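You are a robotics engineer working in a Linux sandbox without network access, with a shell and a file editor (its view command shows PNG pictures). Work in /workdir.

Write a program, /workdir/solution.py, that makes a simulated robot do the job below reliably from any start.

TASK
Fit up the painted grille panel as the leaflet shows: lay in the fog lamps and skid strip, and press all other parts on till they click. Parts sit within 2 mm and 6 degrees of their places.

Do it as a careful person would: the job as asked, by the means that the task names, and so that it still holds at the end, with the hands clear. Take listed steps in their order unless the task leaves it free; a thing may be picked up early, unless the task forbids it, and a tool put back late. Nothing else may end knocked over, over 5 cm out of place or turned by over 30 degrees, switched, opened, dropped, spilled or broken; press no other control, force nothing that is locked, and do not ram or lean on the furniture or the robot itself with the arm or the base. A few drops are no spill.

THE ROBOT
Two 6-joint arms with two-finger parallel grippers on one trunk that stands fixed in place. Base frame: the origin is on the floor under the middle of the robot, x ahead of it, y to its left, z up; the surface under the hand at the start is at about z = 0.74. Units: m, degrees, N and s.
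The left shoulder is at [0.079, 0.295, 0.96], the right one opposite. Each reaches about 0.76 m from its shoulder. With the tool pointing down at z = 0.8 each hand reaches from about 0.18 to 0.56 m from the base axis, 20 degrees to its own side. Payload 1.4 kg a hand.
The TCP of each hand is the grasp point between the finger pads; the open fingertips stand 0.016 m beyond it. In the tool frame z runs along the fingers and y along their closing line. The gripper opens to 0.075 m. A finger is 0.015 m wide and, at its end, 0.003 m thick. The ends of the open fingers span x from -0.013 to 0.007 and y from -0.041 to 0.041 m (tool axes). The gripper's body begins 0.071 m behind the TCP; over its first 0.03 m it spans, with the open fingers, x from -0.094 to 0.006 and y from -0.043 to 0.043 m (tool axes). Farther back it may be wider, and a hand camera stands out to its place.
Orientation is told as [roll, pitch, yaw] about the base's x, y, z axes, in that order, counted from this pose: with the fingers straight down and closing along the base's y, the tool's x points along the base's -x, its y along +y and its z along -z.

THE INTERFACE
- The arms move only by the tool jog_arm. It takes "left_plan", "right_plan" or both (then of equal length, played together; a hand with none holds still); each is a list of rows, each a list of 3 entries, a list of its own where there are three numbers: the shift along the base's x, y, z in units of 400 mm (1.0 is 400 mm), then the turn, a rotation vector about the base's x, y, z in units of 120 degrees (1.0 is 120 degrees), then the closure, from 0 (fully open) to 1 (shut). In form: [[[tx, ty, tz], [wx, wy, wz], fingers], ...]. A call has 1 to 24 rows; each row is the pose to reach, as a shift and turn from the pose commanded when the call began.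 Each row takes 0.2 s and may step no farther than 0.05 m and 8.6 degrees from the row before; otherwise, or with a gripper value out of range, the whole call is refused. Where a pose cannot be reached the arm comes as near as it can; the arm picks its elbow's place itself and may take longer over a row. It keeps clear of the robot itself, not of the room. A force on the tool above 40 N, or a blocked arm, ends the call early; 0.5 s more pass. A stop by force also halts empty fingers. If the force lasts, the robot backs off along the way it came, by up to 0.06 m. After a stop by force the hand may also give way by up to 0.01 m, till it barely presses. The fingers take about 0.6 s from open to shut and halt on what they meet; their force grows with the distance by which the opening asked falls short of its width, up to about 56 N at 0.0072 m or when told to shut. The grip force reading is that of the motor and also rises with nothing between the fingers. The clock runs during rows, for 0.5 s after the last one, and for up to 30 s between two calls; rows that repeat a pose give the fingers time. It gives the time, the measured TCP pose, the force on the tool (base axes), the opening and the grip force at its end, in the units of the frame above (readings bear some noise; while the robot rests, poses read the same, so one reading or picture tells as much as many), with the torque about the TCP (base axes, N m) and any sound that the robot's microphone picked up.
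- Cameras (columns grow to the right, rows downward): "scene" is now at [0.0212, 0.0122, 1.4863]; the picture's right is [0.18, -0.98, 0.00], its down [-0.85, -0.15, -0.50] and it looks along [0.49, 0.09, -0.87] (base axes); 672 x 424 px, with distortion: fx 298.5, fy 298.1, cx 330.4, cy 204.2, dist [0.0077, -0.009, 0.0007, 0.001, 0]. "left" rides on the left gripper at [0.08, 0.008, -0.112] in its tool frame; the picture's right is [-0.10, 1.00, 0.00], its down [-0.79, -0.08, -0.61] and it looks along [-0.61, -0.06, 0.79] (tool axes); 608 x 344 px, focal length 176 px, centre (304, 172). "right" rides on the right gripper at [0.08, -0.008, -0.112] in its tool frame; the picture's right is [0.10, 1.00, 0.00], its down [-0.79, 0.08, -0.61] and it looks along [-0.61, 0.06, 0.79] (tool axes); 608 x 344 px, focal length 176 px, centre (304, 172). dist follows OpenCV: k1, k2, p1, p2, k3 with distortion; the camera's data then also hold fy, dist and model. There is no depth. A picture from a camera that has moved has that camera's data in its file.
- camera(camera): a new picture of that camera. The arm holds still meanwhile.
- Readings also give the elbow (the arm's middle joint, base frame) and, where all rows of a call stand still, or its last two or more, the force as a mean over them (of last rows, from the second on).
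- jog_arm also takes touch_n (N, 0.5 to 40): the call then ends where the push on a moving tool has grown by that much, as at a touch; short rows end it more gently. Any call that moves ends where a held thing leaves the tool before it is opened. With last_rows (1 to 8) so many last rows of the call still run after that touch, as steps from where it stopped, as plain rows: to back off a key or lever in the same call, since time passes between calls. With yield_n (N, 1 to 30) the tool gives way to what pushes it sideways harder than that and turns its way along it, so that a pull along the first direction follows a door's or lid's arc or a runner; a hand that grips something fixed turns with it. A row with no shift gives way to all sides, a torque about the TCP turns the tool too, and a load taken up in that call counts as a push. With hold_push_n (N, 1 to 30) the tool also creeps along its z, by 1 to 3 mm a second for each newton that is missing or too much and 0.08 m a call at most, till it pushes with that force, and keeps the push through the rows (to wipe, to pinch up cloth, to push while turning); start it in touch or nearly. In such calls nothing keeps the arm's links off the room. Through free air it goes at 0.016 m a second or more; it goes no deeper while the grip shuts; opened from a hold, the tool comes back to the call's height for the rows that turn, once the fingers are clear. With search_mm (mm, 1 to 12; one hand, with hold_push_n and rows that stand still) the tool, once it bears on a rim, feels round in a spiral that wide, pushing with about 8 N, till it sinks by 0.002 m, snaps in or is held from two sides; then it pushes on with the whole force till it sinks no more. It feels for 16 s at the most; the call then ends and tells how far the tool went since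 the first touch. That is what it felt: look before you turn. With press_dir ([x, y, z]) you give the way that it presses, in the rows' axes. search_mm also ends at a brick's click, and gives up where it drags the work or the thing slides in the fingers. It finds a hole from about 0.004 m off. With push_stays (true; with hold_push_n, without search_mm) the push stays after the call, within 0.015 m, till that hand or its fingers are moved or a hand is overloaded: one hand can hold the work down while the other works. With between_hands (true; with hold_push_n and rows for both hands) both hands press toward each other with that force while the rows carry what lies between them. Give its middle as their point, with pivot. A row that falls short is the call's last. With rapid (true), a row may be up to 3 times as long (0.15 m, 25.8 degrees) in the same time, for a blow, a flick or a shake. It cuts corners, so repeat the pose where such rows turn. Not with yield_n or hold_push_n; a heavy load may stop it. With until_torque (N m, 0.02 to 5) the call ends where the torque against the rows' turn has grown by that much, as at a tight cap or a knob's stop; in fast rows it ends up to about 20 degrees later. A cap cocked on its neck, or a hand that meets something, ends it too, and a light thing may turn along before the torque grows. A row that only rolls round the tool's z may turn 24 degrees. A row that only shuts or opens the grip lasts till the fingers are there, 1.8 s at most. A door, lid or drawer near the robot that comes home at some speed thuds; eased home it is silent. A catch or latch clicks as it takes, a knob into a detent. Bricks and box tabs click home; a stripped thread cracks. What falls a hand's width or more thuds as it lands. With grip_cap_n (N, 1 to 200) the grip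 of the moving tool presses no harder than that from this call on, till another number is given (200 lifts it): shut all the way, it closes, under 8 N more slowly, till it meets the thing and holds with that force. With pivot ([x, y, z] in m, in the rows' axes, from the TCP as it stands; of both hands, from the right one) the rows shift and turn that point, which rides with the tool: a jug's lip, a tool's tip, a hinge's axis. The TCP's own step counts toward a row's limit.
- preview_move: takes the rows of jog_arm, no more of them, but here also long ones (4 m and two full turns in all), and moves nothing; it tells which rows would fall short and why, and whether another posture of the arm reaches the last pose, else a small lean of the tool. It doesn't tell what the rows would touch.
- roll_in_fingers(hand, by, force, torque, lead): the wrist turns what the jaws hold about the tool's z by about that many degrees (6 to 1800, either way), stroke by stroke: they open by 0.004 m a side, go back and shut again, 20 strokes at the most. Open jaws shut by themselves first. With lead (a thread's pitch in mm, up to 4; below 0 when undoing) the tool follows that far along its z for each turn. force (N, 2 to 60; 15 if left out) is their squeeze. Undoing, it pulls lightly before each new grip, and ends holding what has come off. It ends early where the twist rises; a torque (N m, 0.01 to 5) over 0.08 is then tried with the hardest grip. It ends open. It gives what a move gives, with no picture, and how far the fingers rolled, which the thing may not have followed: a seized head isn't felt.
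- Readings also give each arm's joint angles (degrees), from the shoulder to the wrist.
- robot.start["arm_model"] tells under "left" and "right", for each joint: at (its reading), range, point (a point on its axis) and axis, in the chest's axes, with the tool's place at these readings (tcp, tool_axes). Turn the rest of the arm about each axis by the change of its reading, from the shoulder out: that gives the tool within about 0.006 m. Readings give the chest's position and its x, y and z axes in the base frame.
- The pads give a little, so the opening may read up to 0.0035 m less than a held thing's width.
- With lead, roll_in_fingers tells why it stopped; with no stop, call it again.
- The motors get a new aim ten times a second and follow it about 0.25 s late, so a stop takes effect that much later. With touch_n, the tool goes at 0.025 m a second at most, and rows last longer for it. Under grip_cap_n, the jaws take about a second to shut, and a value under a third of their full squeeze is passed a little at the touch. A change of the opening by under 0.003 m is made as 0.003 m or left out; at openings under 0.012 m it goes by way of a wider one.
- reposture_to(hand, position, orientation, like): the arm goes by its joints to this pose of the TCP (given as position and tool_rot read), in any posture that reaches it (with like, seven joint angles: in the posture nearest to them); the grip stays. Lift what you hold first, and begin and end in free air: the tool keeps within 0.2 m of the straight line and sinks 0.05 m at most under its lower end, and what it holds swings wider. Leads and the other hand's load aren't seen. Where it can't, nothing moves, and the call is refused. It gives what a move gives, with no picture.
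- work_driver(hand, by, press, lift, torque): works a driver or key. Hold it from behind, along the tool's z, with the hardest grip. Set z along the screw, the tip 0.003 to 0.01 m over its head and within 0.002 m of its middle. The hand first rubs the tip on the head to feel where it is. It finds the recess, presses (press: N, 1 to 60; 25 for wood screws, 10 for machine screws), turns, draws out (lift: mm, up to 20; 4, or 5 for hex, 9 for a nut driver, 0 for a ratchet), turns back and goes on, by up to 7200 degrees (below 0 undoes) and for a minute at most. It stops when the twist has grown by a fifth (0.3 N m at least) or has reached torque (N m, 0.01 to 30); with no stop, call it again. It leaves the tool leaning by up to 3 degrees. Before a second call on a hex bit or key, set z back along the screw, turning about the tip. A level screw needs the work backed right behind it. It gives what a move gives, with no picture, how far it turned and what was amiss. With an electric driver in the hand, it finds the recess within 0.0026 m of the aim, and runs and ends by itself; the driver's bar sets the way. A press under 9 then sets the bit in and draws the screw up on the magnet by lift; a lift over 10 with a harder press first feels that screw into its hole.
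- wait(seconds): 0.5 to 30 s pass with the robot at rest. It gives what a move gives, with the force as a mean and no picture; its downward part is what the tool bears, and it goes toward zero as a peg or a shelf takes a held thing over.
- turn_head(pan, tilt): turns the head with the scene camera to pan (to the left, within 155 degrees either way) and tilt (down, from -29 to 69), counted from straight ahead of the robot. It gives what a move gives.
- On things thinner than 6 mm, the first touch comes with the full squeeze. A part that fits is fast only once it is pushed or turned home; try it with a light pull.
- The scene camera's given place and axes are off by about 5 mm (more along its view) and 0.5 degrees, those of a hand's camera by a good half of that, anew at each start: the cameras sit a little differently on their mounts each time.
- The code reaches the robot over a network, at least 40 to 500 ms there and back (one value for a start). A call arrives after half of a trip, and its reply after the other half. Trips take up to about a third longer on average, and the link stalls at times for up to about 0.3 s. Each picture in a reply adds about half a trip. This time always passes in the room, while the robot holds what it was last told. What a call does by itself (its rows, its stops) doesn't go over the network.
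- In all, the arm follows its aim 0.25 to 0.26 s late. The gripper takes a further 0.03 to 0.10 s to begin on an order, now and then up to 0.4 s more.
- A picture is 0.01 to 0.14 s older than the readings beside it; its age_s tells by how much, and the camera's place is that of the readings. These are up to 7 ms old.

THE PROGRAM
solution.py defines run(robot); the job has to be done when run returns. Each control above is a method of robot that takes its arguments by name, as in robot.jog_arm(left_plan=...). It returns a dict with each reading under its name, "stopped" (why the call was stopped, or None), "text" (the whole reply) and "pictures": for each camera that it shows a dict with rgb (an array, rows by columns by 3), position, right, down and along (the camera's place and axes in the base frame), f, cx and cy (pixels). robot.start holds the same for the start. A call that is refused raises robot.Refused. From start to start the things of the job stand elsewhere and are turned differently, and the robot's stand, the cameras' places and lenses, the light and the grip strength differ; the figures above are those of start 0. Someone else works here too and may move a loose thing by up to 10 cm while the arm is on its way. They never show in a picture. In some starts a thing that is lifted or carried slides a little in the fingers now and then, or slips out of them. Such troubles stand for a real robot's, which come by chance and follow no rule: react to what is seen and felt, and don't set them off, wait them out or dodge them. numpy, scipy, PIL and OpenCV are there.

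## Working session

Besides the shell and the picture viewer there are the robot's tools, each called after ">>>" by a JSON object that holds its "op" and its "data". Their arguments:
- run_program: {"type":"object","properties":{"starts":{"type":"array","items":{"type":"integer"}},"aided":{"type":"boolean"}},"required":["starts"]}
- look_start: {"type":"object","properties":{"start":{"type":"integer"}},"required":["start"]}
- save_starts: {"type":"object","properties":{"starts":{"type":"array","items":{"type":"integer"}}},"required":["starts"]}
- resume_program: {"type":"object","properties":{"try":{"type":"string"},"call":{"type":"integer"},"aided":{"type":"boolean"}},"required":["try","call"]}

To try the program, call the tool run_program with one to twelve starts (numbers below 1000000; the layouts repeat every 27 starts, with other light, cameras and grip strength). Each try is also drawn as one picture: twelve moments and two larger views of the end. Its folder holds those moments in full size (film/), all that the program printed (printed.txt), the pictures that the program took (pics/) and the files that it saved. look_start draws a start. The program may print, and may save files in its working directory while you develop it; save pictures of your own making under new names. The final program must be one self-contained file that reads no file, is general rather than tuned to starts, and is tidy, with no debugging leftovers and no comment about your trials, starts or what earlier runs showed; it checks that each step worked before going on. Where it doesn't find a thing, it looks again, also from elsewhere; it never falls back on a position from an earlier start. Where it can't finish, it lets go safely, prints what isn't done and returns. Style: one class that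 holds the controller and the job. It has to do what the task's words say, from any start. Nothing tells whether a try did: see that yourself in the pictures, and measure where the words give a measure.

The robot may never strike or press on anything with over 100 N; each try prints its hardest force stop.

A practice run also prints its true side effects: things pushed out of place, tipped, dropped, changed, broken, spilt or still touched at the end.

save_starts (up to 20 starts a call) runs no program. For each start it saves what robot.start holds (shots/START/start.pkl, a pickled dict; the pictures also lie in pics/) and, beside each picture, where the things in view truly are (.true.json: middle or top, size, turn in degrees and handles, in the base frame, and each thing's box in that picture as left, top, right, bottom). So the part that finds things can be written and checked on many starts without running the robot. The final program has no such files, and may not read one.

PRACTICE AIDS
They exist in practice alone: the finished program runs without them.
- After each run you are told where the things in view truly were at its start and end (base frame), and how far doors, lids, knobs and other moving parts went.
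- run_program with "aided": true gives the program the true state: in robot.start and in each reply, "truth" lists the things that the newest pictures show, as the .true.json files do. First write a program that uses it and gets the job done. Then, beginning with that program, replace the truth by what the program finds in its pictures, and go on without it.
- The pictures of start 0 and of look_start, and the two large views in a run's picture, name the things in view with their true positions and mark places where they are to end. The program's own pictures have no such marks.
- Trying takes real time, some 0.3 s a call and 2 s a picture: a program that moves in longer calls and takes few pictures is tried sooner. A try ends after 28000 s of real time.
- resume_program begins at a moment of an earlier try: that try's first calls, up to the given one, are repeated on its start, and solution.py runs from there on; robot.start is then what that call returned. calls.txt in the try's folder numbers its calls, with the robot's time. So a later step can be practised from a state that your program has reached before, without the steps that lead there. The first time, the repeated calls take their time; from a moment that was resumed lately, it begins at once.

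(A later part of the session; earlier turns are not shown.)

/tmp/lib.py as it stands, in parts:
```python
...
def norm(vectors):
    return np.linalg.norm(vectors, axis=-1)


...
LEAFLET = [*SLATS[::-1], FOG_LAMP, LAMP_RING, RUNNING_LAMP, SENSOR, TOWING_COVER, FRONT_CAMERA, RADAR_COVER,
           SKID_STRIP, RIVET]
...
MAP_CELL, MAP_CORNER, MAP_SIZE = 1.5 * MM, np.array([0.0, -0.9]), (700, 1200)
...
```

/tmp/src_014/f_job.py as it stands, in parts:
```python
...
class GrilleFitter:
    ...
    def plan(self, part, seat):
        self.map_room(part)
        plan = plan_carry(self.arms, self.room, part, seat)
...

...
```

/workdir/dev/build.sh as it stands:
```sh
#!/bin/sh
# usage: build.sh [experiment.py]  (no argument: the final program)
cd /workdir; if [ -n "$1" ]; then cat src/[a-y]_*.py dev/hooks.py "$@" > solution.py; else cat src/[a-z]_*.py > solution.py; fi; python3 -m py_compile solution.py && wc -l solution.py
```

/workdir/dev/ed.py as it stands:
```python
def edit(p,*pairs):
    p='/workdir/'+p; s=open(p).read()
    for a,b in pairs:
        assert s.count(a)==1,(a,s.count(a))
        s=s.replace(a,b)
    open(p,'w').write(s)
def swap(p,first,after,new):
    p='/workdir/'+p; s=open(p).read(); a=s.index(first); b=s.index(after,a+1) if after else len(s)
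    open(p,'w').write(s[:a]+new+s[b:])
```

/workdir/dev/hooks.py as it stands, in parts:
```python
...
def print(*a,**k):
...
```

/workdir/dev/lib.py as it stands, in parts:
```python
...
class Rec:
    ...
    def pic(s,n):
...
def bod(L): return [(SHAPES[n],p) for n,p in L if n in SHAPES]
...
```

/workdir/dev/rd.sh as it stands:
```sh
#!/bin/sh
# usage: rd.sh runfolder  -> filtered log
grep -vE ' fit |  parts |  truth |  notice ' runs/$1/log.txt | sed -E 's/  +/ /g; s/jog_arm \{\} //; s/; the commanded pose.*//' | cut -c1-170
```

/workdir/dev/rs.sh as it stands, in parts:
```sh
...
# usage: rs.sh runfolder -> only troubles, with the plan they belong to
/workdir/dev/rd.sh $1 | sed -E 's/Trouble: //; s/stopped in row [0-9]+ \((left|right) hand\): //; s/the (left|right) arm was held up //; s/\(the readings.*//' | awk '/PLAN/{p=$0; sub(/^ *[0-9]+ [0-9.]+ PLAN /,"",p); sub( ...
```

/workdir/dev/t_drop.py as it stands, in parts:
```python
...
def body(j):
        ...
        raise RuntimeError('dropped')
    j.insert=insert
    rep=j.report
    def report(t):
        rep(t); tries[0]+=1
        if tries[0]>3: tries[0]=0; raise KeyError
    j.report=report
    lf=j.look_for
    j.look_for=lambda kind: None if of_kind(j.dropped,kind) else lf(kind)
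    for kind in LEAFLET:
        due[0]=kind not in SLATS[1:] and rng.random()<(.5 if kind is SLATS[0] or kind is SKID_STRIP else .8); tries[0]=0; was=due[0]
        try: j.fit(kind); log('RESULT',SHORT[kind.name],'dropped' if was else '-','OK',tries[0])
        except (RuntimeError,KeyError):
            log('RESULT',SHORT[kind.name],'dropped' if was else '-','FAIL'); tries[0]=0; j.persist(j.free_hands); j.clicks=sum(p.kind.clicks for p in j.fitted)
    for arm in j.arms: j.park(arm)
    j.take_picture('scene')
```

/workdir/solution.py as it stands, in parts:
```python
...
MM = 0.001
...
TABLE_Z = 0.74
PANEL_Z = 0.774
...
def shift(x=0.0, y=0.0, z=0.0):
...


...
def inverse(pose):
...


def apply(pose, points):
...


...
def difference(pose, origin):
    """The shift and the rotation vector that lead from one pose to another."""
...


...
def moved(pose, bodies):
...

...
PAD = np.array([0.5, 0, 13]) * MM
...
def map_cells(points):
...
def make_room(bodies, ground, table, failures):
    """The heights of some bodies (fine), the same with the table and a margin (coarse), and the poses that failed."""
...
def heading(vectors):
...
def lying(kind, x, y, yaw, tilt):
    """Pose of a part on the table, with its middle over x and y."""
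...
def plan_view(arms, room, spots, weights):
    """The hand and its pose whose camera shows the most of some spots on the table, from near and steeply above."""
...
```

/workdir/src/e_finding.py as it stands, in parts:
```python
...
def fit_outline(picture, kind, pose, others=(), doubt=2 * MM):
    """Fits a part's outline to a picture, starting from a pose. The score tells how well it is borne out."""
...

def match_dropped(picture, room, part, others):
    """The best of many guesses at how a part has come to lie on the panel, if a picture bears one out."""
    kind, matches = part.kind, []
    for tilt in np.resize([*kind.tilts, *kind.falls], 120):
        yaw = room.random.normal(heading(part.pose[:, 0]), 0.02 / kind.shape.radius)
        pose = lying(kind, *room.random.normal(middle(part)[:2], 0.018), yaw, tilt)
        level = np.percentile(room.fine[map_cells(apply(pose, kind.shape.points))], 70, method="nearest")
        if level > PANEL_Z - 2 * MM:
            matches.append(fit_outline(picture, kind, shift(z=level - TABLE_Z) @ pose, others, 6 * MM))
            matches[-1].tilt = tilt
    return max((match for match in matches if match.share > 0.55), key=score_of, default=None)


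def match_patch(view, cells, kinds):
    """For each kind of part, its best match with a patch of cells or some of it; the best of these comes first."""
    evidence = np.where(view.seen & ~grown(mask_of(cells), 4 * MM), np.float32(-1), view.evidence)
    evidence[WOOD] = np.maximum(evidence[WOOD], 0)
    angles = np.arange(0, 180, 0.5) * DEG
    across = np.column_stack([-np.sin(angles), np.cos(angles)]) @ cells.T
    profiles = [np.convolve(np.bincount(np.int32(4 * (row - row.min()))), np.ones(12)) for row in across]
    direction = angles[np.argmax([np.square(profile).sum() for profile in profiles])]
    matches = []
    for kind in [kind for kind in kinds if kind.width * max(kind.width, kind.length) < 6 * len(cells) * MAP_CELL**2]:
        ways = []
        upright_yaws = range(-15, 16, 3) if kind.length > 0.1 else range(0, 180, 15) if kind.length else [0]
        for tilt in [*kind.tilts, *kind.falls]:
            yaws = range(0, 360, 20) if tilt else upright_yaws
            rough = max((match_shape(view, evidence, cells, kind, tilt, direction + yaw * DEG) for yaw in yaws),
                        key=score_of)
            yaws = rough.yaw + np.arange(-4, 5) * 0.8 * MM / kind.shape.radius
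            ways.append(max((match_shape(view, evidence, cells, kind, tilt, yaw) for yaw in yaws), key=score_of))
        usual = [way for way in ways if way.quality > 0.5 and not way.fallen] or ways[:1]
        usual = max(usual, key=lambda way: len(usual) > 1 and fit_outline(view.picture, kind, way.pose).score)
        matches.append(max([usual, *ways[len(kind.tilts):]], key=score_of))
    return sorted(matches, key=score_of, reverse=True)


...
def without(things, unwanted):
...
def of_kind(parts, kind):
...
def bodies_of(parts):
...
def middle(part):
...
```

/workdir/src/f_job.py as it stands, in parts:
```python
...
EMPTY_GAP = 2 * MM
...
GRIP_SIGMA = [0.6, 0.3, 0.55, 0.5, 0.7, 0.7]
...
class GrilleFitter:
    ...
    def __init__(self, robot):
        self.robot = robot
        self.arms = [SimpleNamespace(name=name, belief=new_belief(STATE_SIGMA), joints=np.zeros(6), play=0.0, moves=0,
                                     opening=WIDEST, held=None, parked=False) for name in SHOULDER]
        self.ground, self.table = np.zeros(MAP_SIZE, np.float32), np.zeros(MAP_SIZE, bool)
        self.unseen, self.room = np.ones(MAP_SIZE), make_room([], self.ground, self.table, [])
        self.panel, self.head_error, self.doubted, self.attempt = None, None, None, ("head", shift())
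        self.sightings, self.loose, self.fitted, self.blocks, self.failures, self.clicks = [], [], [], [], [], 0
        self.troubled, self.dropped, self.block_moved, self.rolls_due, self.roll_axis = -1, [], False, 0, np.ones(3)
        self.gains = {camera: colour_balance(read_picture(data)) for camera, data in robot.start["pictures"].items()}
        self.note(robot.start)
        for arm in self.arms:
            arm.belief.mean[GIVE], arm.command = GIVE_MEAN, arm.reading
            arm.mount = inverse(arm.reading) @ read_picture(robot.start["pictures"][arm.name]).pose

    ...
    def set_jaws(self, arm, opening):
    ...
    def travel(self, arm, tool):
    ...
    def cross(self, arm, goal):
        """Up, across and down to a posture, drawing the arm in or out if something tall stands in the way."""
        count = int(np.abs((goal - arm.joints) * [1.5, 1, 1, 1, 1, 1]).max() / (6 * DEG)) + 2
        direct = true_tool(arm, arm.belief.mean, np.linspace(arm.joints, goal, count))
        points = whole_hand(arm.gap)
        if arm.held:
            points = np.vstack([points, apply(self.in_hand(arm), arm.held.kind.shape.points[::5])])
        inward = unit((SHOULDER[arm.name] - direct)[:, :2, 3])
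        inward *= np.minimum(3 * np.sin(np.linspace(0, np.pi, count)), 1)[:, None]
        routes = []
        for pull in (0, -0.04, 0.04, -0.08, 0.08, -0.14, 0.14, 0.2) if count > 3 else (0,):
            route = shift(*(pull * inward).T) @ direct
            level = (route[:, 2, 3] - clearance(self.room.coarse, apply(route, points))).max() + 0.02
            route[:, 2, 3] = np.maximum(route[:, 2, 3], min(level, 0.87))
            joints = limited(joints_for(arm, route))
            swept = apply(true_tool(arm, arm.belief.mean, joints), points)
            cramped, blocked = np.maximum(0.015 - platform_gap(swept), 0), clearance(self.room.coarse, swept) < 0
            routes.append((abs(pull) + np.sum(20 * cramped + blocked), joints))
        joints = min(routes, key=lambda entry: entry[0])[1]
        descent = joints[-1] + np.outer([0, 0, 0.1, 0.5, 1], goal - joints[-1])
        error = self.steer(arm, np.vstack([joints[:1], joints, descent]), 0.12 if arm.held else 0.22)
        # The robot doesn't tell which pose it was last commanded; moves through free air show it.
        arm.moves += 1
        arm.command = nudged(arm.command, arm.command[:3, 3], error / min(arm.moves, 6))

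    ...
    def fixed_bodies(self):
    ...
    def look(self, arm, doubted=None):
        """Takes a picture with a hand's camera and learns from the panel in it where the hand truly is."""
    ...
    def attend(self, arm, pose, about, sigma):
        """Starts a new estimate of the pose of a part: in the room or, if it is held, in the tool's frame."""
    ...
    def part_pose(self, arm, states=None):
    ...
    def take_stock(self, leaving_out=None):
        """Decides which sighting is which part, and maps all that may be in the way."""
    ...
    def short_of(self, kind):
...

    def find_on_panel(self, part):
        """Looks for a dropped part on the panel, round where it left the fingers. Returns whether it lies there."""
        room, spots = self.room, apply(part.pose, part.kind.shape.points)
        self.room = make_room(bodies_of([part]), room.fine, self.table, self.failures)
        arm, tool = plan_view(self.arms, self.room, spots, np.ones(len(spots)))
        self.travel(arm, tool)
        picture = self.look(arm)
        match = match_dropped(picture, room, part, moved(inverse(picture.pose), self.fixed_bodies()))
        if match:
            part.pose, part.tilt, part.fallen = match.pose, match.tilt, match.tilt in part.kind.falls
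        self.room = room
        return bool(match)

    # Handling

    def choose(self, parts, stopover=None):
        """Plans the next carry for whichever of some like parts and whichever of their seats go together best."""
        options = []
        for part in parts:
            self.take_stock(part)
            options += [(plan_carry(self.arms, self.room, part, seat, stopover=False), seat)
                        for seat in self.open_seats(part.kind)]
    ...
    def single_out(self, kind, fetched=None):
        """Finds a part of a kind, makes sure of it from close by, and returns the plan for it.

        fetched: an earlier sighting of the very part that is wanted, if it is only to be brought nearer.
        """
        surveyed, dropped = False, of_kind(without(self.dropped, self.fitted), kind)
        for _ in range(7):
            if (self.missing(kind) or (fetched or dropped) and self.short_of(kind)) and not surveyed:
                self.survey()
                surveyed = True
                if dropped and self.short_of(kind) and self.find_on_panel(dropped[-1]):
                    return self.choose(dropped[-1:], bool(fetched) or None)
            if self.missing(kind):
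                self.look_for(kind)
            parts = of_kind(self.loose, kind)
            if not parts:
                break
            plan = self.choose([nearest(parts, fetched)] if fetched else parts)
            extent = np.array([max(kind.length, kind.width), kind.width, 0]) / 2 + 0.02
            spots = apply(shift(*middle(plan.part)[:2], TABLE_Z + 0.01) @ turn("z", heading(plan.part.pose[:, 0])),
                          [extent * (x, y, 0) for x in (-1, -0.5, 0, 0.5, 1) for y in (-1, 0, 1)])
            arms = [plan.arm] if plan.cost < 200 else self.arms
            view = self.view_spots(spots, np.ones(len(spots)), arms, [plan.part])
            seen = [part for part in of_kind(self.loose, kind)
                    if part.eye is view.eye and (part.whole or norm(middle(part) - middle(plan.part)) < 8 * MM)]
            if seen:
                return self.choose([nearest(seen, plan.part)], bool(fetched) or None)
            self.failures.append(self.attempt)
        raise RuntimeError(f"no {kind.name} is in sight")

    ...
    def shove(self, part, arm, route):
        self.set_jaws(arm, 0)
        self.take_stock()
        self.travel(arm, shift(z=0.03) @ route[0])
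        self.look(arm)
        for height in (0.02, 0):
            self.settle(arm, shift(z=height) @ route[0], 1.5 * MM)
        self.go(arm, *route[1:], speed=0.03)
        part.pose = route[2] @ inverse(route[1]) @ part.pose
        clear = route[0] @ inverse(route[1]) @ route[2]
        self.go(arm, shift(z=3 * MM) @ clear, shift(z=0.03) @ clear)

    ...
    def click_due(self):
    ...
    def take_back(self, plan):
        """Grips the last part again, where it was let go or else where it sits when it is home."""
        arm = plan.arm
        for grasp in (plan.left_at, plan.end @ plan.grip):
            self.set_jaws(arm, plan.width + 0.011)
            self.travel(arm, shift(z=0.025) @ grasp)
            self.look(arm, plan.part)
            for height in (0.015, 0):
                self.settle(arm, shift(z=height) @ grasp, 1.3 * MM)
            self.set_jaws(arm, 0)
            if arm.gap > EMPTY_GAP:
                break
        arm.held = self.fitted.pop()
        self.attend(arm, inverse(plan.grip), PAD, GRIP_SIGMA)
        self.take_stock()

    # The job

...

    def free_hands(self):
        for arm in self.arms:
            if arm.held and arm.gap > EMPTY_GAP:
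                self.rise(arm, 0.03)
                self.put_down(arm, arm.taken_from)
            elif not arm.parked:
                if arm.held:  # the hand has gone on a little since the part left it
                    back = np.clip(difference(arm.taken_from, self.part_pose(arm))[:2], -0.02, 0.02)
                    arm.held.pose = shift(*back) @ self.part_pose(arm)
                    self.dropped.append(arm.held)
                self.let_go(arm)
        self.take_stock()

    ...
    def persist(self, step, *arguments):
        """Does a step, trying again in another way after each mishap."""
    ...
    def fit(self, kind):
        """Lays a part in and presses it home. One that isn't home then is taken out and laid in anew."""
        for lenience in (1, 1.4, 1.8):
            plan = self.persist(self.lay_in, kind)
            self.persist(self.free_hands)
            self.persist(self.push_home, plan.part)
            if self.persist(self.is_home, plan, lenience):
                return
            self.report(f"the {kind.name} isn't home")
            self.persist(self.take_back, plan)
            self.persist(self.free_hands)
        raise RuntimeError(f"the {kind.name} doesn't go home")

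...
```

```bash
cd /workdir; dev/rd.sh 069_start4214 | awk '/RESULT s1/{f=1} f' | grep -E "PRINT|ROLL|RESULT" | head -6 | cut -c1-120; echo; dev/rd.sh 069_start4233 | awk '/RESULT sens/{f=1} /RESULT tow/{f=0} f' | cut -c1-130 | grep -v -E " at \[.*Fz|sight|felt" | head -24
```

```text
 310 722.5 RESULT s1 dropped FAIL
 322 751.2 PRINT Trouble: operands could not be broadcast together with shapes (2,744) (62,) .
 326 763.1 PRINT Trouble: operands could not be broadcast together with shapes (2,744) (62,) .
 331 780.0 PRINT Trouble: operands could not be broadcast together with shapes (2,744) (62,) .
 335 791.1 PRINT Trouble: operands could not be broadcast together with shapes (2,744) (62,) .
 335 791.1 RESULT fog dropped FAIL

 587 1472.4 RESULT sens dropped OK 2
 592 1489.5 PLAN tow right cost 28 at [615. -64.5] [ 0 -32 36] -> [ 0 -32 67] w31 seat #135 true-ref [-3. -0.5 -0.5] yaw 42 tilt 0
 606 1516.6 picked #137 gap 29.2 grip [1.3 0. 0.7 0. 0.8 0. ] true-ref [-3.9 -0.2 0.1] yaw 42 tilt 0
 616 1535.0 inserted tow
 640 1585.3 press tow right L1/-0 [10, 18, 22, 27, 29, 2] NOCLICK
 641 1587.1 PRINT Trouble: the towing eye cover isn't home.
 659 1620.2 F [1.0, 0.7, 2.1] w 0.0 heard: snap
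 676 1653.4 TAKEBACK gap 0.0
 682 1667.8 SURVEY #145 {'ring': -1, 'tow': -1} extra 0 block 1
 685 1680.6 ONPANEL #146 towing eye cover held [455.5 -19.2 780. ] true-ref [-29.5 14.2 -5. ] yaw 137 tilt 0 => share 1.00 score 5
 685 1680.6 PLAN tow left cost 0 at [424. -42.1] [ 0 0 68] -> [ 0 0 67] w31 seat #146 true-ref [ 2. 37.1 -6.9] yaw 137 tilt 0
 688 1691.0 PRINT Trouble: the towing eye cover isn't where it was seen.
 694 1706.5 SURVEY #148 {'ring': -1, 'tow': -1} extra 0 block 1
 697 1720.4 ONPANEL #149 towing eye cover held [424. -42.1 781.9] true-ref [ 2. 37.1 -6.9] yaw 137 tilt 0 => share 1.00 score 6.0 
 697 1720.4 PLAN tow right cost 0 at [423.9 -58.5] [ 0 0 -3] -> [ 0 0 -68] w31 seat #149 true-ref [ 2.1 53.5 -6.8] yaw 137 tilt 0
 778 1856.7 PRINT Trouble: the fingers don't get round the towing eye cover.
 784 1870.8 SURVEY #153 {'ring': -1, 'tow': -1} extra 0 block 1
 787 1882.7 ONPANEL #154 towing eye cover held [423.9 -58.5 781.8] true-ref [ 2.1 53.5 -6.8] yaw 137 tilt 0 => share 1.00 score 8.
 787 1882.7 PLAN tow right cost 0 at [425.7 -67.8] [ 0 0 136] -> [ 0 0 -68] w31 seat #154 true-ref [ 0.3 62.8 -6.4] yaw 137 tilt 0
 795 1904.5 PRINT Trouble: the fingers missed the towing eye cover.
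```

```bash
cd /workdir && cat > /tmp/e.py <<'EOF'
exec(open('/workdir/dev/ed.py').read())
swap('src/e_finding.py','def match_dropped','def match_patch','''def match_dropped(picture, room, part, others):
    """The best of many guesses at how a part has come to lie on the panel, if a picture clearly bears one out."""
    def level_under(pose):
        return np.percentile(room.fine[map_cells(apply(pose, kind.shape.points))], 70, method="nearest")

    kind, matches = part.kind, []
    for tilt in np.resize([*kind.tilts, *kind.falls], 120):
        yaw = room.random.normal(heading(part.pose[:, 0]), 0.02 / kind.shape.radius)
        guess = lying(kind, *room.random.normal(middle(part)[:2], 0.02), yaw, tilt)
        level = level_under(guess)
        if level > PANEL_Z - 2 * MM:
            fit = fit_outline(picture, kind, shift(z=level - TABLE_Z) @ guess, others, 6 * MM)
            if fit.share > 0.65 and fit.score > 16 and abs(level_under(fit.pose) - level) < 3 * MM:
                matches.append(SimpleNamespace(**{**vars(part), **vars(fit)}))
                matches[-1].tilt, matches[-1].fallen = tilt, tilt in kind.falls
    return max(matches, key=score_of, default=None)


''')
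swap('src/f_job.py','    def find_on_panel','    # Handling','''    def find_on_panel(self, part):
        """Looks for a dropped part on the panel, round where it left the fingers. Returns its sighting, if any."""
        spots = apply(part.pose, part.kind.shape.points)
        self.room = make_room(bodies_of([part]), self.room.fine, self.table, self.failures)
        arm, tool = plan_view(self.arms, self.room, spots, np.ones(len(spots)))
        self.travel(arm, tool)
        picture = self.look(arm)
        self.take_stock()
        return match_dropped(picture, self.room, part, moved(inverse(picture.pose), self.fixed_bodies()))

''')
edit('src/f_job.py',
('self.roll_axis = -1, [], False, 0,','self.roll_axis = -1, {}, False, 0,'),
('of_kind(without(self.dropped, self.fitted), kind)','self.dropped.get(kind.name)'),
('''                if dropped and self.short_of(kind) and self.find_on_panel(dropped[-1]):
                    return self.choose(dropped[-1:], bool(fetched) or None)
''','''                found = dropped and self.short_of(kind) and self.find_on_panel(dropped.pop())
                if found:
                    return self.choose([found], bool(fetched) or None)
'''),
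('''                if arm.held:  # the hand has gone on a little since the part left it
                    back = np.clip(difference(arm.taken_from, self.part_pose(arm))[:2], -0.02, 0.02)
                    arm.held.pose = shift(*back) @ self.part_pose(arm)
                    self.dropped.append(arm.held)
''','''                if arm.held:
                    self.note_drop(arm)
'''),
('''    def free_hands(self):
''','''    def note_drop(self, arm):
        """Keeps the place where a part left the fingers, a little back along their way, for up to three looks."""
        part, pose = arm.held, self.part_pose(arm)
        part.pose = shift(*np.clip(difference(arm.taken_from, pose)[:2], -0.02, 0.02)) @ pose
        self.dropped[part.kind.name] = [part] * 3

    def free_hands(self):
'''),
('''        """Grips the last part again, where it was let go or else where it sits when it is home."""
        arm = plan.arm
''','''        """Grips the last part again, where it was let go or else in its seat. Returns False if it clicks meanwhile."""
        arm = plan.arm
'''),
('''            self.set_jaws(arm, 0)
            if arm.gap > EMPTY_GAP:
                break
''','''            self.set_jaws(arm, 0)
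            if plan.part.kind.clicks and not self.click_due():
                return False
            if arm.gap > EMPTY_GAP:
                break
'''),
('''        self.attend(arm, inverse(plan.grip), PAD, GRIP_SIGMA)
        self.take_stock()
''','''        self.attend(arm, inverse(plan.grip), PAD, GRIP_SIGMA)
        self.take_stock()
        return True
'''),
('''            self.persist(self.take_back, plan)
            self.persist(self.free_hands)
''','''            taken_out = self.persist(self.take_back, plan)
            self.persist(self.free_hands)
            if not taken_out:
                return
'''),
('''        for lenience in (1, 1.4, 1.8):
''','''        self.rolls_due = 0
        for lenience in (1, 1.4, 1.8):
'''))
EOF
python3 /tmp/e.py; grep -n "taken_from" src/f_job.py; dev/build.sh; awk 'length>120{print FILENAME": "FNR": "length}' solution.py
```

```text
538:        arm.taken_from = self.part_pose(arm)
562:        if difference(self.part_pose(arm), pose)[2] > 0.012 and pose is not arm.taken_from:
730:        part.pose = shift(*np.clip(difference(arm.taken_from, pose)[:2], -0.02, 0.02)) @ pose
737:                self.put_down(arm, arm.taken_from)
1961 solution.py
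```

```bash
cd /workdir && sed -e 's/if of_kind(j.dropped,kind) else/if j.dropped.get(kind.name) else/' -e 's/for kind in LEAFLET:/for kind in LEAFLET[:6]+[FRONT_CAMERA,SKID_STRIP]:/' -e 's/rng.random()<(.5 if kind is SLATS\[0\] or kind is SKID_STRIP else .8)/kind is not SLATS[0]/' dev/t_drop.py > dev/t_drop2.py && dev/build.sh dev/t_drop2.py; cat > dev/dropeval.py <<'EOF'
exec(open('/workdir/dev/lib.py').read())
K={k.name:k for k in LEAFLET}
for d in sorted(glob.glob('/workdir/runs/069*/rec.pkl')):
    name=d.split('/')[-2]; R=Rec(name); rec=pickle.load(open(d,'rb')); seen=set(); out=[]
    for r in rec:
        if r['what']!='dropped' or r['kind'] in seen: continue
        seen.add(r['kind']); p=R.pic(r['n']); p.pose=r['pose']; others=bod(r['others'])
        room=make_room(moved(p.pose,others),np.zeros(MAP_SIZE,np.float32),np.ones(MAP_SIZE,bool),[])
        m=match_dropped(p,room,SimpleNamespace(kind=K[r['kind']],pose=r['held']),others)
        T=[t for q in rec if q['what']=='pic' and q['n']==r['n'] for t in q['truth'] if t['name']==r['kind']]
        e=min([norm(t['centre']-middle(m)) for t in T],default=np.nan)*1e3 if m else None
        out.append('%s:%s'%(r['kind'].split()[0][:5],'%.0fmm'%e if m else '-'))
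    print(name,*out,flush=True)
EOF
timeout 560 python3 dev/dropeval.py
```

```text
2102 solution.py
069_start4214 short:- radar:- skid:15mm push:-
069_start4219 short:2mm fog:1mm lamp:6mm runni:13mm towin:-
069_start4225 short:7mm front:3mm radar:-
069_start4227 fog:7mm lamp:8mm runni:- parki:- towin:- front:6mm radar:- push:-
069_start4231 short:3mm fog:2mm runni:- parki:- towin:2mm front:- radar:3mm skid:1mm push:-
069_start4233 fog:4mm lamp:8mm parki:- towin:- radar:- push:-
```

>>> {"op": "run_program", "data": {"starts": [4240,4246,4250], "aided": true}}

```text
start 4240: the program ran to its end; ended at 1173 s after 432 calls; force stops 0; side effects: none; picture: runs/070_start4240/film.png
truly, at the start (base frame, m): fog lamp middle [0.603, -0.047, 0.758], turned -17.0 degrees; fog lamp middle [0.43, 0.236, 0.758], turned -159.0 degrees; skid strip middle [0.385, -0.563, 0.746], turned -16.0 degrees; longest chrome slat middle [0.27, 0.026, 0.747], turned -101.0 degrees; long chrome slat middle [0.212, -0.122, 0.747], turned -94.0 degrees; short chrome slat middle [0.232, -0.239, 0.747], turned -95.0 degrees; shortest chrome slat middle [0.328, -0.047, 0.747], turned -103.0 degrees; lamp ring middle [0.375, 0.147, 0.749], turned -97.0 degrees; lamp ring middle [0.289, 0.302, 0.749], turned -13.0 degrees; running lamp middle [0.512, 0.328, 0.749], turned -168.0 degrees; running lamp middle [0.271, 0.228, 0.749], turned -35.0 degrees; parking sensor middle [0.368, -0.372, 0.75], turned 28.0 degrees; parking sensor middle [0.281, -0.292, 0.75], turned 147.0 degrees; radar cover middle [0.281, -0.359, 0.748], turned 117.0 degrees; front camera middle [0.52, -0.425, 0.751], turned -29.0 degrees; towing eye cover middle [0.428, -0.422, 0.748],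 turned -61.0 degrees
truly, at the end (base frame, m): fog lamp middle [0.603, -0.047, 0.758], turned -17.0 degrees; fog lamp middle [0.439, -0.313, 0.781], turned -66.0 degrees; skid strip middle [0.369, -0.121, 0.777], turned 84.0 degrees; longest chrome slat middle [0.528, -0.136, 0.779], turned -96.0 degrees; long chrome slat middle [0.5, -0.133, 0.779], turned 84.0 degrees; short chrome slat middle [0.472, -0.13, 0.779], turned -96.0 degrees; shortest chrome slat middle [0.444, -0.128, 0.779], turned -96.0 degrees; lamp ring middle [0.375, 0.147, 0.749], turned -97.0 degrees; lamp ring middle [0.474, 0.056, 0.783], turned 43.0 degrees; running lamp middle [0.512, 0.328, 0.749], turned -168.0 degrees; running lamp middle [0.271, 0.228, 0.749], turned -35.0 degrees; parking sensor middle [0.368, -0.372, 0.75], turned 28.0 degrees; parking sensor middle [0.281, -0.292, 0.75], turned 147.0 degrees; radar cover middle [0.281, -0.359, 0.748], turned 117.0 degrees; front camera middle [0.474, -0.211, 0.794], turned 84.0 degrees; towing eye cover middle [0.428, -0.422, 0.748], turned -61.0 degrees

start 4246: the program ran to its end; ended at 1254 s after 533 calls; force stops 0; side effects: none; picture: runs/070_start4246/film.png
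truly, at the start (base frame, m): fog lamp middle [0.342, 0.456, 0.758], turned 154.0 degrees; fog lamp middle [0.443, 0.267, 0.758], turned 149.0 degrees; skid strip middle [0.462, -0.454, 0.746], turned 2.0 degrees; longest chrome slat middle [0.248, 0.104, 0.747], turned -78.0 degrees; long chrome slat middle [0.47, -0.252, 0.747], turned 179.0 degrees; short chrome slat middle [0.33, -0.093, 0.747], turned -94.0 degrees; shortest chrome slat middle [0.332, 0.103, 0.747], turned -88.0 degrees; lamp ring middle [0.643, 0.251, 0.749], turned 165.0 degrees; lamp ring middle [0.504, 0.454, 0.749], turned -157.0 degrees; running lamp middle [0.336, 0.236, 0.749], turned -9.0 degrees; running lamp middle [0.359, 0.367, 0.749], turned -58.0 degrees; parking sensor middle [0.242, -0.101, 0.75], turned -69.0 degrees; parking sensor middle [0.679, -0.275, 0.75], turned -143.0 degrees; radar cover middle [0.264, -0.243, 0.748], turned 6.0 degrees; front camera middle [0.625, -0.076, 0.751], turned 13.0 degrees; towing eye cover middle [0.257, -0.176, 0.748], turned -154.0 degrees
truly, at the end (base frame, m): fog lamp middle [0.468, 0.122, 0.792], turned -58.0 degrees; fog lamp middle [0.462, 0.186, 0.776], turned -31.0 degrees; skid strip middle [0.373, 0.0, 0.777], turned 90.0 degrees; longest chrome slat middle [0.533, 0.0, 0.779], turned -90.0 degrees; long chrome slat middle [0.505, 0.0, 0.779], turned -90.0 degrees; short chrome slat middle [0.477, 0.0, 0.779], turned -90.0 degrees; shortest chrome slat middle [0.449, 0.0, 0.779], turned -90.0 degrees; lamp ring middle [0.643, 0.251, 0.749], turned 165.0 degrees; lamp ring middle [0.463, 0.186, 0.783], turned -84.0 degrees; running lamp middle [0.336, 0.236, 0.749], turned -9.0 degrees; running lamp middle [0.359,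 0.367, 0.749], turned -58.0 degrees; parking sensor middle [0.242, -0.101, 0.75], turned -69.0 degrees; parking sensor middle [0.679, -0.275, 0.75], turned -143.0 degrees; radar cover middle [0.264, -0.243, 0.748], turned 6.0 degrees; front camera middle [0.411, 0.001, 0.775], turned -90.0 degrees; towing eye cover middle [0.257, -0.176, 0.748], turned -154.0 degrees

start 4250: the program ran to its end; ended at 1703 s after 767 calls; force stops 0; side effects: none; picture: runs/070_start4250/film.png
truly, at the start (base frame, m): fog lamp middle [0.676, 0.255, 0.758], turned -93.0 degrees; fog lamp middle [0.596, 0.466, 0.758], turned -154.0 degrees; skid strip middle [0.53, -0.316, 0.746], turned 2.0 degrees; longest chrome slat middle [0.37, 0.332, 0.747], turned -93.0 degrees; long chrome slat middle [0.353, 0.079, 0.747], turned -87.0 degrees; short chrome slat middle [0.297, 0.039, 0.747], turned -95.0 degrees; shortest chrome slat middle [0.306, 0.3, 0.747], turned -112.0 degrees; lamp ring middle [0.571, 0.599, 0.749], turned 104.0 degrees; lamp ring middle [0.359, 0.639, 0.749], turned -117.0 degrees; running lamp middle [0.474, 0.593, 0.749], turned -19.0 degrees; running lamp middle [0.525, 0.488, 0.749], turned -70.0 degrees; parking sensor middle [0.656, 0.13, 0.75], turned -70.0 degrees; parking sensor middle [0.545, -0.07, 0.75], turned -49.0 degrees; radar cover middle [0.276, -0.278, 0.748], turned -170.0 degrees; front camera middle [0.695, 0.001, 0.751], turned 133.0 degrees; towing eye cover middle [0.439, -0.094, 0.748], turned -144.0 degrees
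truly, at the end (base frame, m): fog lamp middle [0.676, 0.255, 0.758], turned -93.0 degrees; fog lamp middle [0.525, 0.367, 0.776], turned -155.0 degrees; skid strip middle [0.434, 0.183, 0.777], turned 89.0 degrees; longest chrome slat middle [0.594, 0.18, 0.779], turned -91.0 degrees; long chrome slat middle [0.566, 0.181, 0.779], turned 89.0 degrees; short chrome slat middle [0.538, 0.181, 0.779], turned 89.0 degrees; shortest chrome slat middle [0.51, 0.182, 0.779], turned 89.0 degrees; lamp ring middle [0.52, -0.005, 0.783], turned -7.0 degrees; lamp ring middle [0.521, 0.317, 0.79], turned -142.0 degrees; running lamp middle [0.474, 0.593, 0.749], turned -19.0 degrees; running lamp middle [0.525, 0.488, 0.749], turned -70.0 degrees; parking sensor middle [0.656, 0.13, 0.75], turned -70.0 degrees; parking sensor middle [0.545, -0.07, 0.75], turned -49.0 degrees; radar cover middle [0.276, -0.278, 0.748], turned -170.0 degrees; front camera middle [0.555, 0.133, 0.794], turned 89.0 degrees; towing eye cover middle [0.439, -0.094, 0.748], turned -144.0 degrees
```

```bash
cd /workdir && for d in runs/070*; do echo "== $d"; grep -E "RESULT|ONPANEL|Traceback|FORCED|PRINT" $d/log.txt | grep -v "Trouble: dropped" | sed -E 's/  +/ /g; s/^ *[0-9]+ [0-9.]+ //; s/held \[[^]]*\] true-ref/off/; s/yaw -?[0-9]+ //g; s/ONPANEL //; s/RESULT /=> /; s/true-ref //; s/share /sh/; s/score /sc/; s/tilt /t/g; s/\.[0-9]([] ])/\1/g; s/PRINT Trouble: //' | grep -v -- "- OK" | cut -c1-80 | uniq; done
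```

```text
== runs/070_start4240
FORCED DROP fog -92 -76 gap 0.0
#54 fog lamp off [-19 10 -43] t8 => sh0.99 sc23 t0 [-9. -2. 1.] t8 5s
=> fog dropped OK 1
FORCED DROP ring -89 -43 gap 0.0
#66 lamp ring off [ 0 -19 -38] t0 => sh0.89 sc28 t0 [-8 -3 2] t0 10s
=> ring dropped OK 1
FORCED DROP cam 79 38 gap 0.0
#80 front camera off [-28 -20 -38] t37 => sh0.79 sc19 t0 [-6 -3 -5] t37 5s
the front camera isn't where it was seen.
#83 front camera off [-28 -20 -38] t37 => None 5s
no front camera is in sight.
#85 front camera off [-28 -20 -38] t37 => sh0.82 sc22 t0 [-6 -2 -5. ] t37 5s
the fingers missed the front camera.
=> cam dropped FAIL
FORCED DROP strip -42 -42 gap 0.0
#92 skid strip off [ 15 -18 -40] t0 => sh0.66 sc88 t0 [-9 -3 0] t0 12s
=> strip dropped OK 1
== runs/070_start4246
the long chrome slat isn't where it was seen.
FORCED DROP fog -92 20 gap 0.0
#71 fog lamp off [ 10 33 -37] t24 => None 5s
=> fog dropped OK 1
FORCED DROP ring -167 71 gap 0.0
#87 lamp ring off [ 17 14 -34] t0 => sh0.99 sc45 t0 [2 3 3] t0 9s
=> ring dropped OK 1
FORCED DROP cam -199 -54 gap 0.0
#104 front camera off [ 27 15 -34] t0 => None 4s
no front camera is in sight.
#106 front camera off [ 27 15 -34] t0 => sh0.67 sc17 t0 [4. 2 0] t0 4s
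=> cam dropped OK 2
FORCED DROP strip 21 -73 gap 0.0
#119 skid strip off [-16 -13 -45] t0 => sh0.91 sc177 t0 [4 1 0] t0 12s
=> strip dropped OK 1
== runs/070_start4250
FORCED DROP fog -2 -71 gap 0.0
#69 fog lamp off [ -3 11 -41] t0 => sh0.90 sc25 t0 [1 1 0] t0 4s
=> fog dropped OK 1
FORCED DROP ring -131 2 gap 0.0
#81 lamp ring off [ 2 19 -39] t15 => sh0.67 sc19 t0 [0 3 7] t15 10s
the lamp ring isn't where it was seen.
#84 lamp ring off [ 2 19 -39] t15 => None 11s
the lamp ring isn't home.
#101 lamp ring off [ 2 19 -39] t15 => None 10s
=> ring dropped OK 3
the fingers missed the front camera.
FORCED DROP cam 51 34 gap 0.0
#141 front camera off [ -5 -14 -38] t38 => None 5s
no front camera is in sight.
#143 front camera off [ -5 -14 -38] t38 => None 5s
no front camera is in sight.
=> cam dropped FAIL
FORCED DROP strip 58 -65 gap 0.0
#149 skid strip off [ -5 -15. -44] t0 => None 12s
no skid strip is in sight.
#151 skid strip off [ -5 -15. -44] t0 => sh0.66 sc82 t0 [ 2 0 -0] t0 12s
the skid strip isn't home.
#169 skid strip off [ -3 -19. -44] t0 => sh0.82 sc159 t0 [2 1 0] t0 10s
=> strip dropped OK 3
```

```bash
cd /workdir; dev/rd.sh 070_start4240 | awk '/FORCED DROP fog/{f=1} /RESULT fog/{f=0} f' | cut -c1-140 | tail -9; grep -h -B1 "inserted fog" <(for d in runs/0[456]*/log.txt; do grep -v " fit " $d; done) | grep " at \[" | python3 -c "
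import sys,re,numpy as np
Z=[]
for l in sys.stdin:
    m=re.findall(r'\[([^]]*)\]',l)
    if len(m)>1: Z.append((float(m[0].split()[2]),float(m[1].split()[2]),int(l.split()[-1])))
Z=np.array(Z); print(len(Z)); print(np.percentile(Z,[5,50,90,97,100],axis=0).T); print(Z[np.argsort(-Z[:,1])[:8]].tolist())"
```

```text
 207 527.7 ONPANEL #54 fog lamp held [406.5 -37.2 835.8] true-ref [-19.5 10.2 -43.8] yaw 60 tilt 8 => share 0.99 score 23.4 tilt 0 true-ref 
 207 527.7 PLAN fog right cost 0 at [396. -25.] [ 0 0 31] -> [ 0 0 -95] w48 seat #54 true-ref [-9. -2. 1.] yaw 60 tilt 8
 213 556.2 sight #55 [-3.4 -1.7 -6.3 0.4 -0.3 -0.2] true-ref [-10.2 -3.4 1. ] yaw 60 tilt 8
 219 566.9 picked #56 gap 47.5 grip [-0.7 -0.2 0.4 0.2 -0.4 -0. ] true-ref [-10.3 -4.2 1.3] yaw 60 tilt 9
 222 576.5 #57 at [ 2.5 -1.6 28.5 -0.7 -0.7 -0.1] Fz -1 true-ref [-13. -3.7 30. ] yaw -66 tilt 8
 224 578.9 #58 at [ 1.2 -0.8 18.1 -0.4 -0.3 -0.1] Fz -0 true-ref [-12. -2.7 20. ] yaw -66 tilt 8
 228 589.4 #59 at [ 0.7 0.8 3.9 -0. -0.6 0.1] Fz -0 true-ref [-10. -2.7 5. ] yaw -66 tilt 8
 230 592.0 #60 at [ 0.6 0.9 3.6 -0.1 -0.7 0.2] Fz 2 true-ref [-10. -2.7 5. ] yaw -66 tilt 8
 230 592.0 inserted fog
88
[[-1.065 -0.1    1.2    1.639  3.8  ]
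 [ 0.    -0.     0.     1.     1.   ]
 [ 0.     1.     1.     2.     2.   ]]
[[1.5, 1.0, 2.0], [0.4, 1.0, 1.0], [1.5, 1.0, 2.0], [1.4, 1.0, 2.0], [3.8, 1.0, 2.0], [0.4, 1.0, 1.0], [-0.3, -0.0, 1.0], [-0.6, -0.0, 1.0]]
```

```bash
cd /workdir && cat > /tmp/e.py <<'EOF'
exec(open('/workdir/dev/ed.py').read())
edit('src/f_job.py',
('''                if found:
                    return self.choose([found], bool(fetched) or None)
''','''                if found:  # it may lie askew there, so it is first set down on the table
                    return self.choose([found], stopover=True)
'''))
EOF
python3 /tmp/e.py; sed -i "s/j.dropped=\[\(SimpleNamespace.*\)\]$/j.dropped={'fog lamp':[\1]*3}/" dev/t_3049.py; grep dropped dev/t_3049.py | cut -c1-80; dev/build.sh dev/t_3049.py
```

```text
    j.dropped={'fog lamp':[SimpleNamespace(kind=FOG_LAMP,pose=shift(*apply(at,PA
2083 solution.py
```

>>> {"op": "resume_program", "data": {"try": "067_start3049", "call": 257, "aided": true}}

```text
start 3049: the program ran to its end; ended at 800 s after 125 calls; force stops 0; side effects: none; picture: runs/071_start3049/film.png
truly, at the start (base frame, m): fog lamp middle [0.32, 0.249, 0.758], turned -104.0 degrees; fog lamp middle [0.64, 0.049, 0.758], turned 2.0 degrees; skid strip middle [0.407, -0.623, 0.746], turned 156.0 degrees; longest chrome slat middle [0.262, -0.012, 0.747], turned -92.0 degrees; long chrome slat middle [0.304, -0.274, 0.747], turned 90.0 degrees; short chrome slat middle [0.266, -0.262, 0.747], turned -89.0 degrees; shortest chrome slat middle [0.349, -0.007, 0.747], turned -89.0 degrees; lamp ring middle [0.425, 0.166, 0.749], turned 22.0 degrees; lamp ring middle [0.285, 0.163, 0.749], turned 124.0 degrees; running lamp middle [0.451,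 0.241, 0.749], turned -174.0 degrees; running lamp middle [0.358, 0.33, 0.749], turned -154.0 degrees; parking sensor middle [0.21, -0.352, 0.75], turned 68.0 degrees; parking sensor middle [0.644, -0.299, 0.75], turned 166.0 degrees; radar cover middle [0.65, -0.118, 0.748], turned 140.0 degrees; front camera middle [0.595, -0.459, 0.751], turned -15.0 degrees; towing eye cover middle [0.642, -0.411, 0.748], turned -93.0 degrees
truly, at the end (base frame, m): fog lamp middle [0.483, 0.038, 0.776], turned -78.0 degrees; fog lamp middle [0.465, -0.334, 0.776], turned 90.0 degrees; skid strip middle [0.407, -0.623, 0.746], turned 156.0 degrees; longest chrome slat middle [0.546, -0.151, 0.779], turned 87.0 degrees; long chrome slat middle [0.518, -0.15, 0.779], turned 87.0 degrees; short chrome slat middle [0.49, -0.149, 0.779], turned -93.0 degrees; shortest chrome slat middle [0.462, -0.147, 0.779], turned -93.0 degrees; lamp ring middle [0.425, 0.166, 0.749], turned 22.0 degrees; lamp ring middle [0.285, 0.163, 0.749], turned 124.0 degrees; running lamp middle [0.451, 0.241, 0.749], turned -174.0 degrees; running lamp middle [0.358, 0.33, 0.749], turned -154.0 degrees; parking sensor middle [0.21, -0.352, 0.75], turned 68.0 degrees; parking sensor middle [0.644, -0.299, 0.75], turned 166.0 degrees; radar cover middle [0.455, -0.509, 0.749], turned 133.0 degrees; front camera middle [0.595, -0.459, 0.751], turned -15.0 degrees; towing eye cover middle [0.642, -0.411, 0.748], turned -93.0 degrees
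```

```bash
cd /workdir && dev/rd.sh 071_start3049 | grep -E "PLAN|PRINT|END|inserted|Trace" | cut -c1-130; dev/build.sh && awk 'length>120{print FILENAME": "FNR": "length}' solution.py; python3 - <<'EOF'
import re,ast
s=open('/workdir/solution.py').read(); t=ast.parse(s)
names={n.name for n in ast.walk(t) if isinstance(n,ast.FunctionDef)}
for n in t.body:
    if isinstance(n,ast.Assign): names|={m.id for m in ast.walk(n.targets[0]) if isinstance(m,ast.Name)}
print([n for n in names if len(re.findall(r'\b'+n+r'\b',s))<2], re.findall(r'truth|open\(|pickle',s))
EOF
cp solution.py old/solution_072.py && rm -rf src_072 && cp -r src src_072
```

```text
 43 633.1 PLAN fog left cost 40 at [548.9 -5.2] [ 0 -24 -38] -> [ 0 -24 -158] w48 STOP [ 303.1 -104.5] #16 true-ref [-3.9 5.2 0.7]
 73 706.2 PLAN fog right cost 0 at [306. -99.] [ 0 0 48] -> [ 0 0 102] w48 seat #19 true-ref [-3. 5. 0.] yaw -149 tilt 0
 85 725.9 PRINT Trouble: the right arm was held up (stopped in row 5 (right hand): the held thing left the tool
 94 751.9 PLAN fog right cost 0 at [298.5 -94.5] [ 0 0 41] -> [ 0 0 -78] w48 seat #24 true-ref [-2.5 6.5 0. ] yaw -150 tilt 0
 116 789.8 inserted fog
 121 799.9 END fitted 6 clicks 4 fails 1 real 220 cpu 32
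1961 solution.py
['__init__'] []
```

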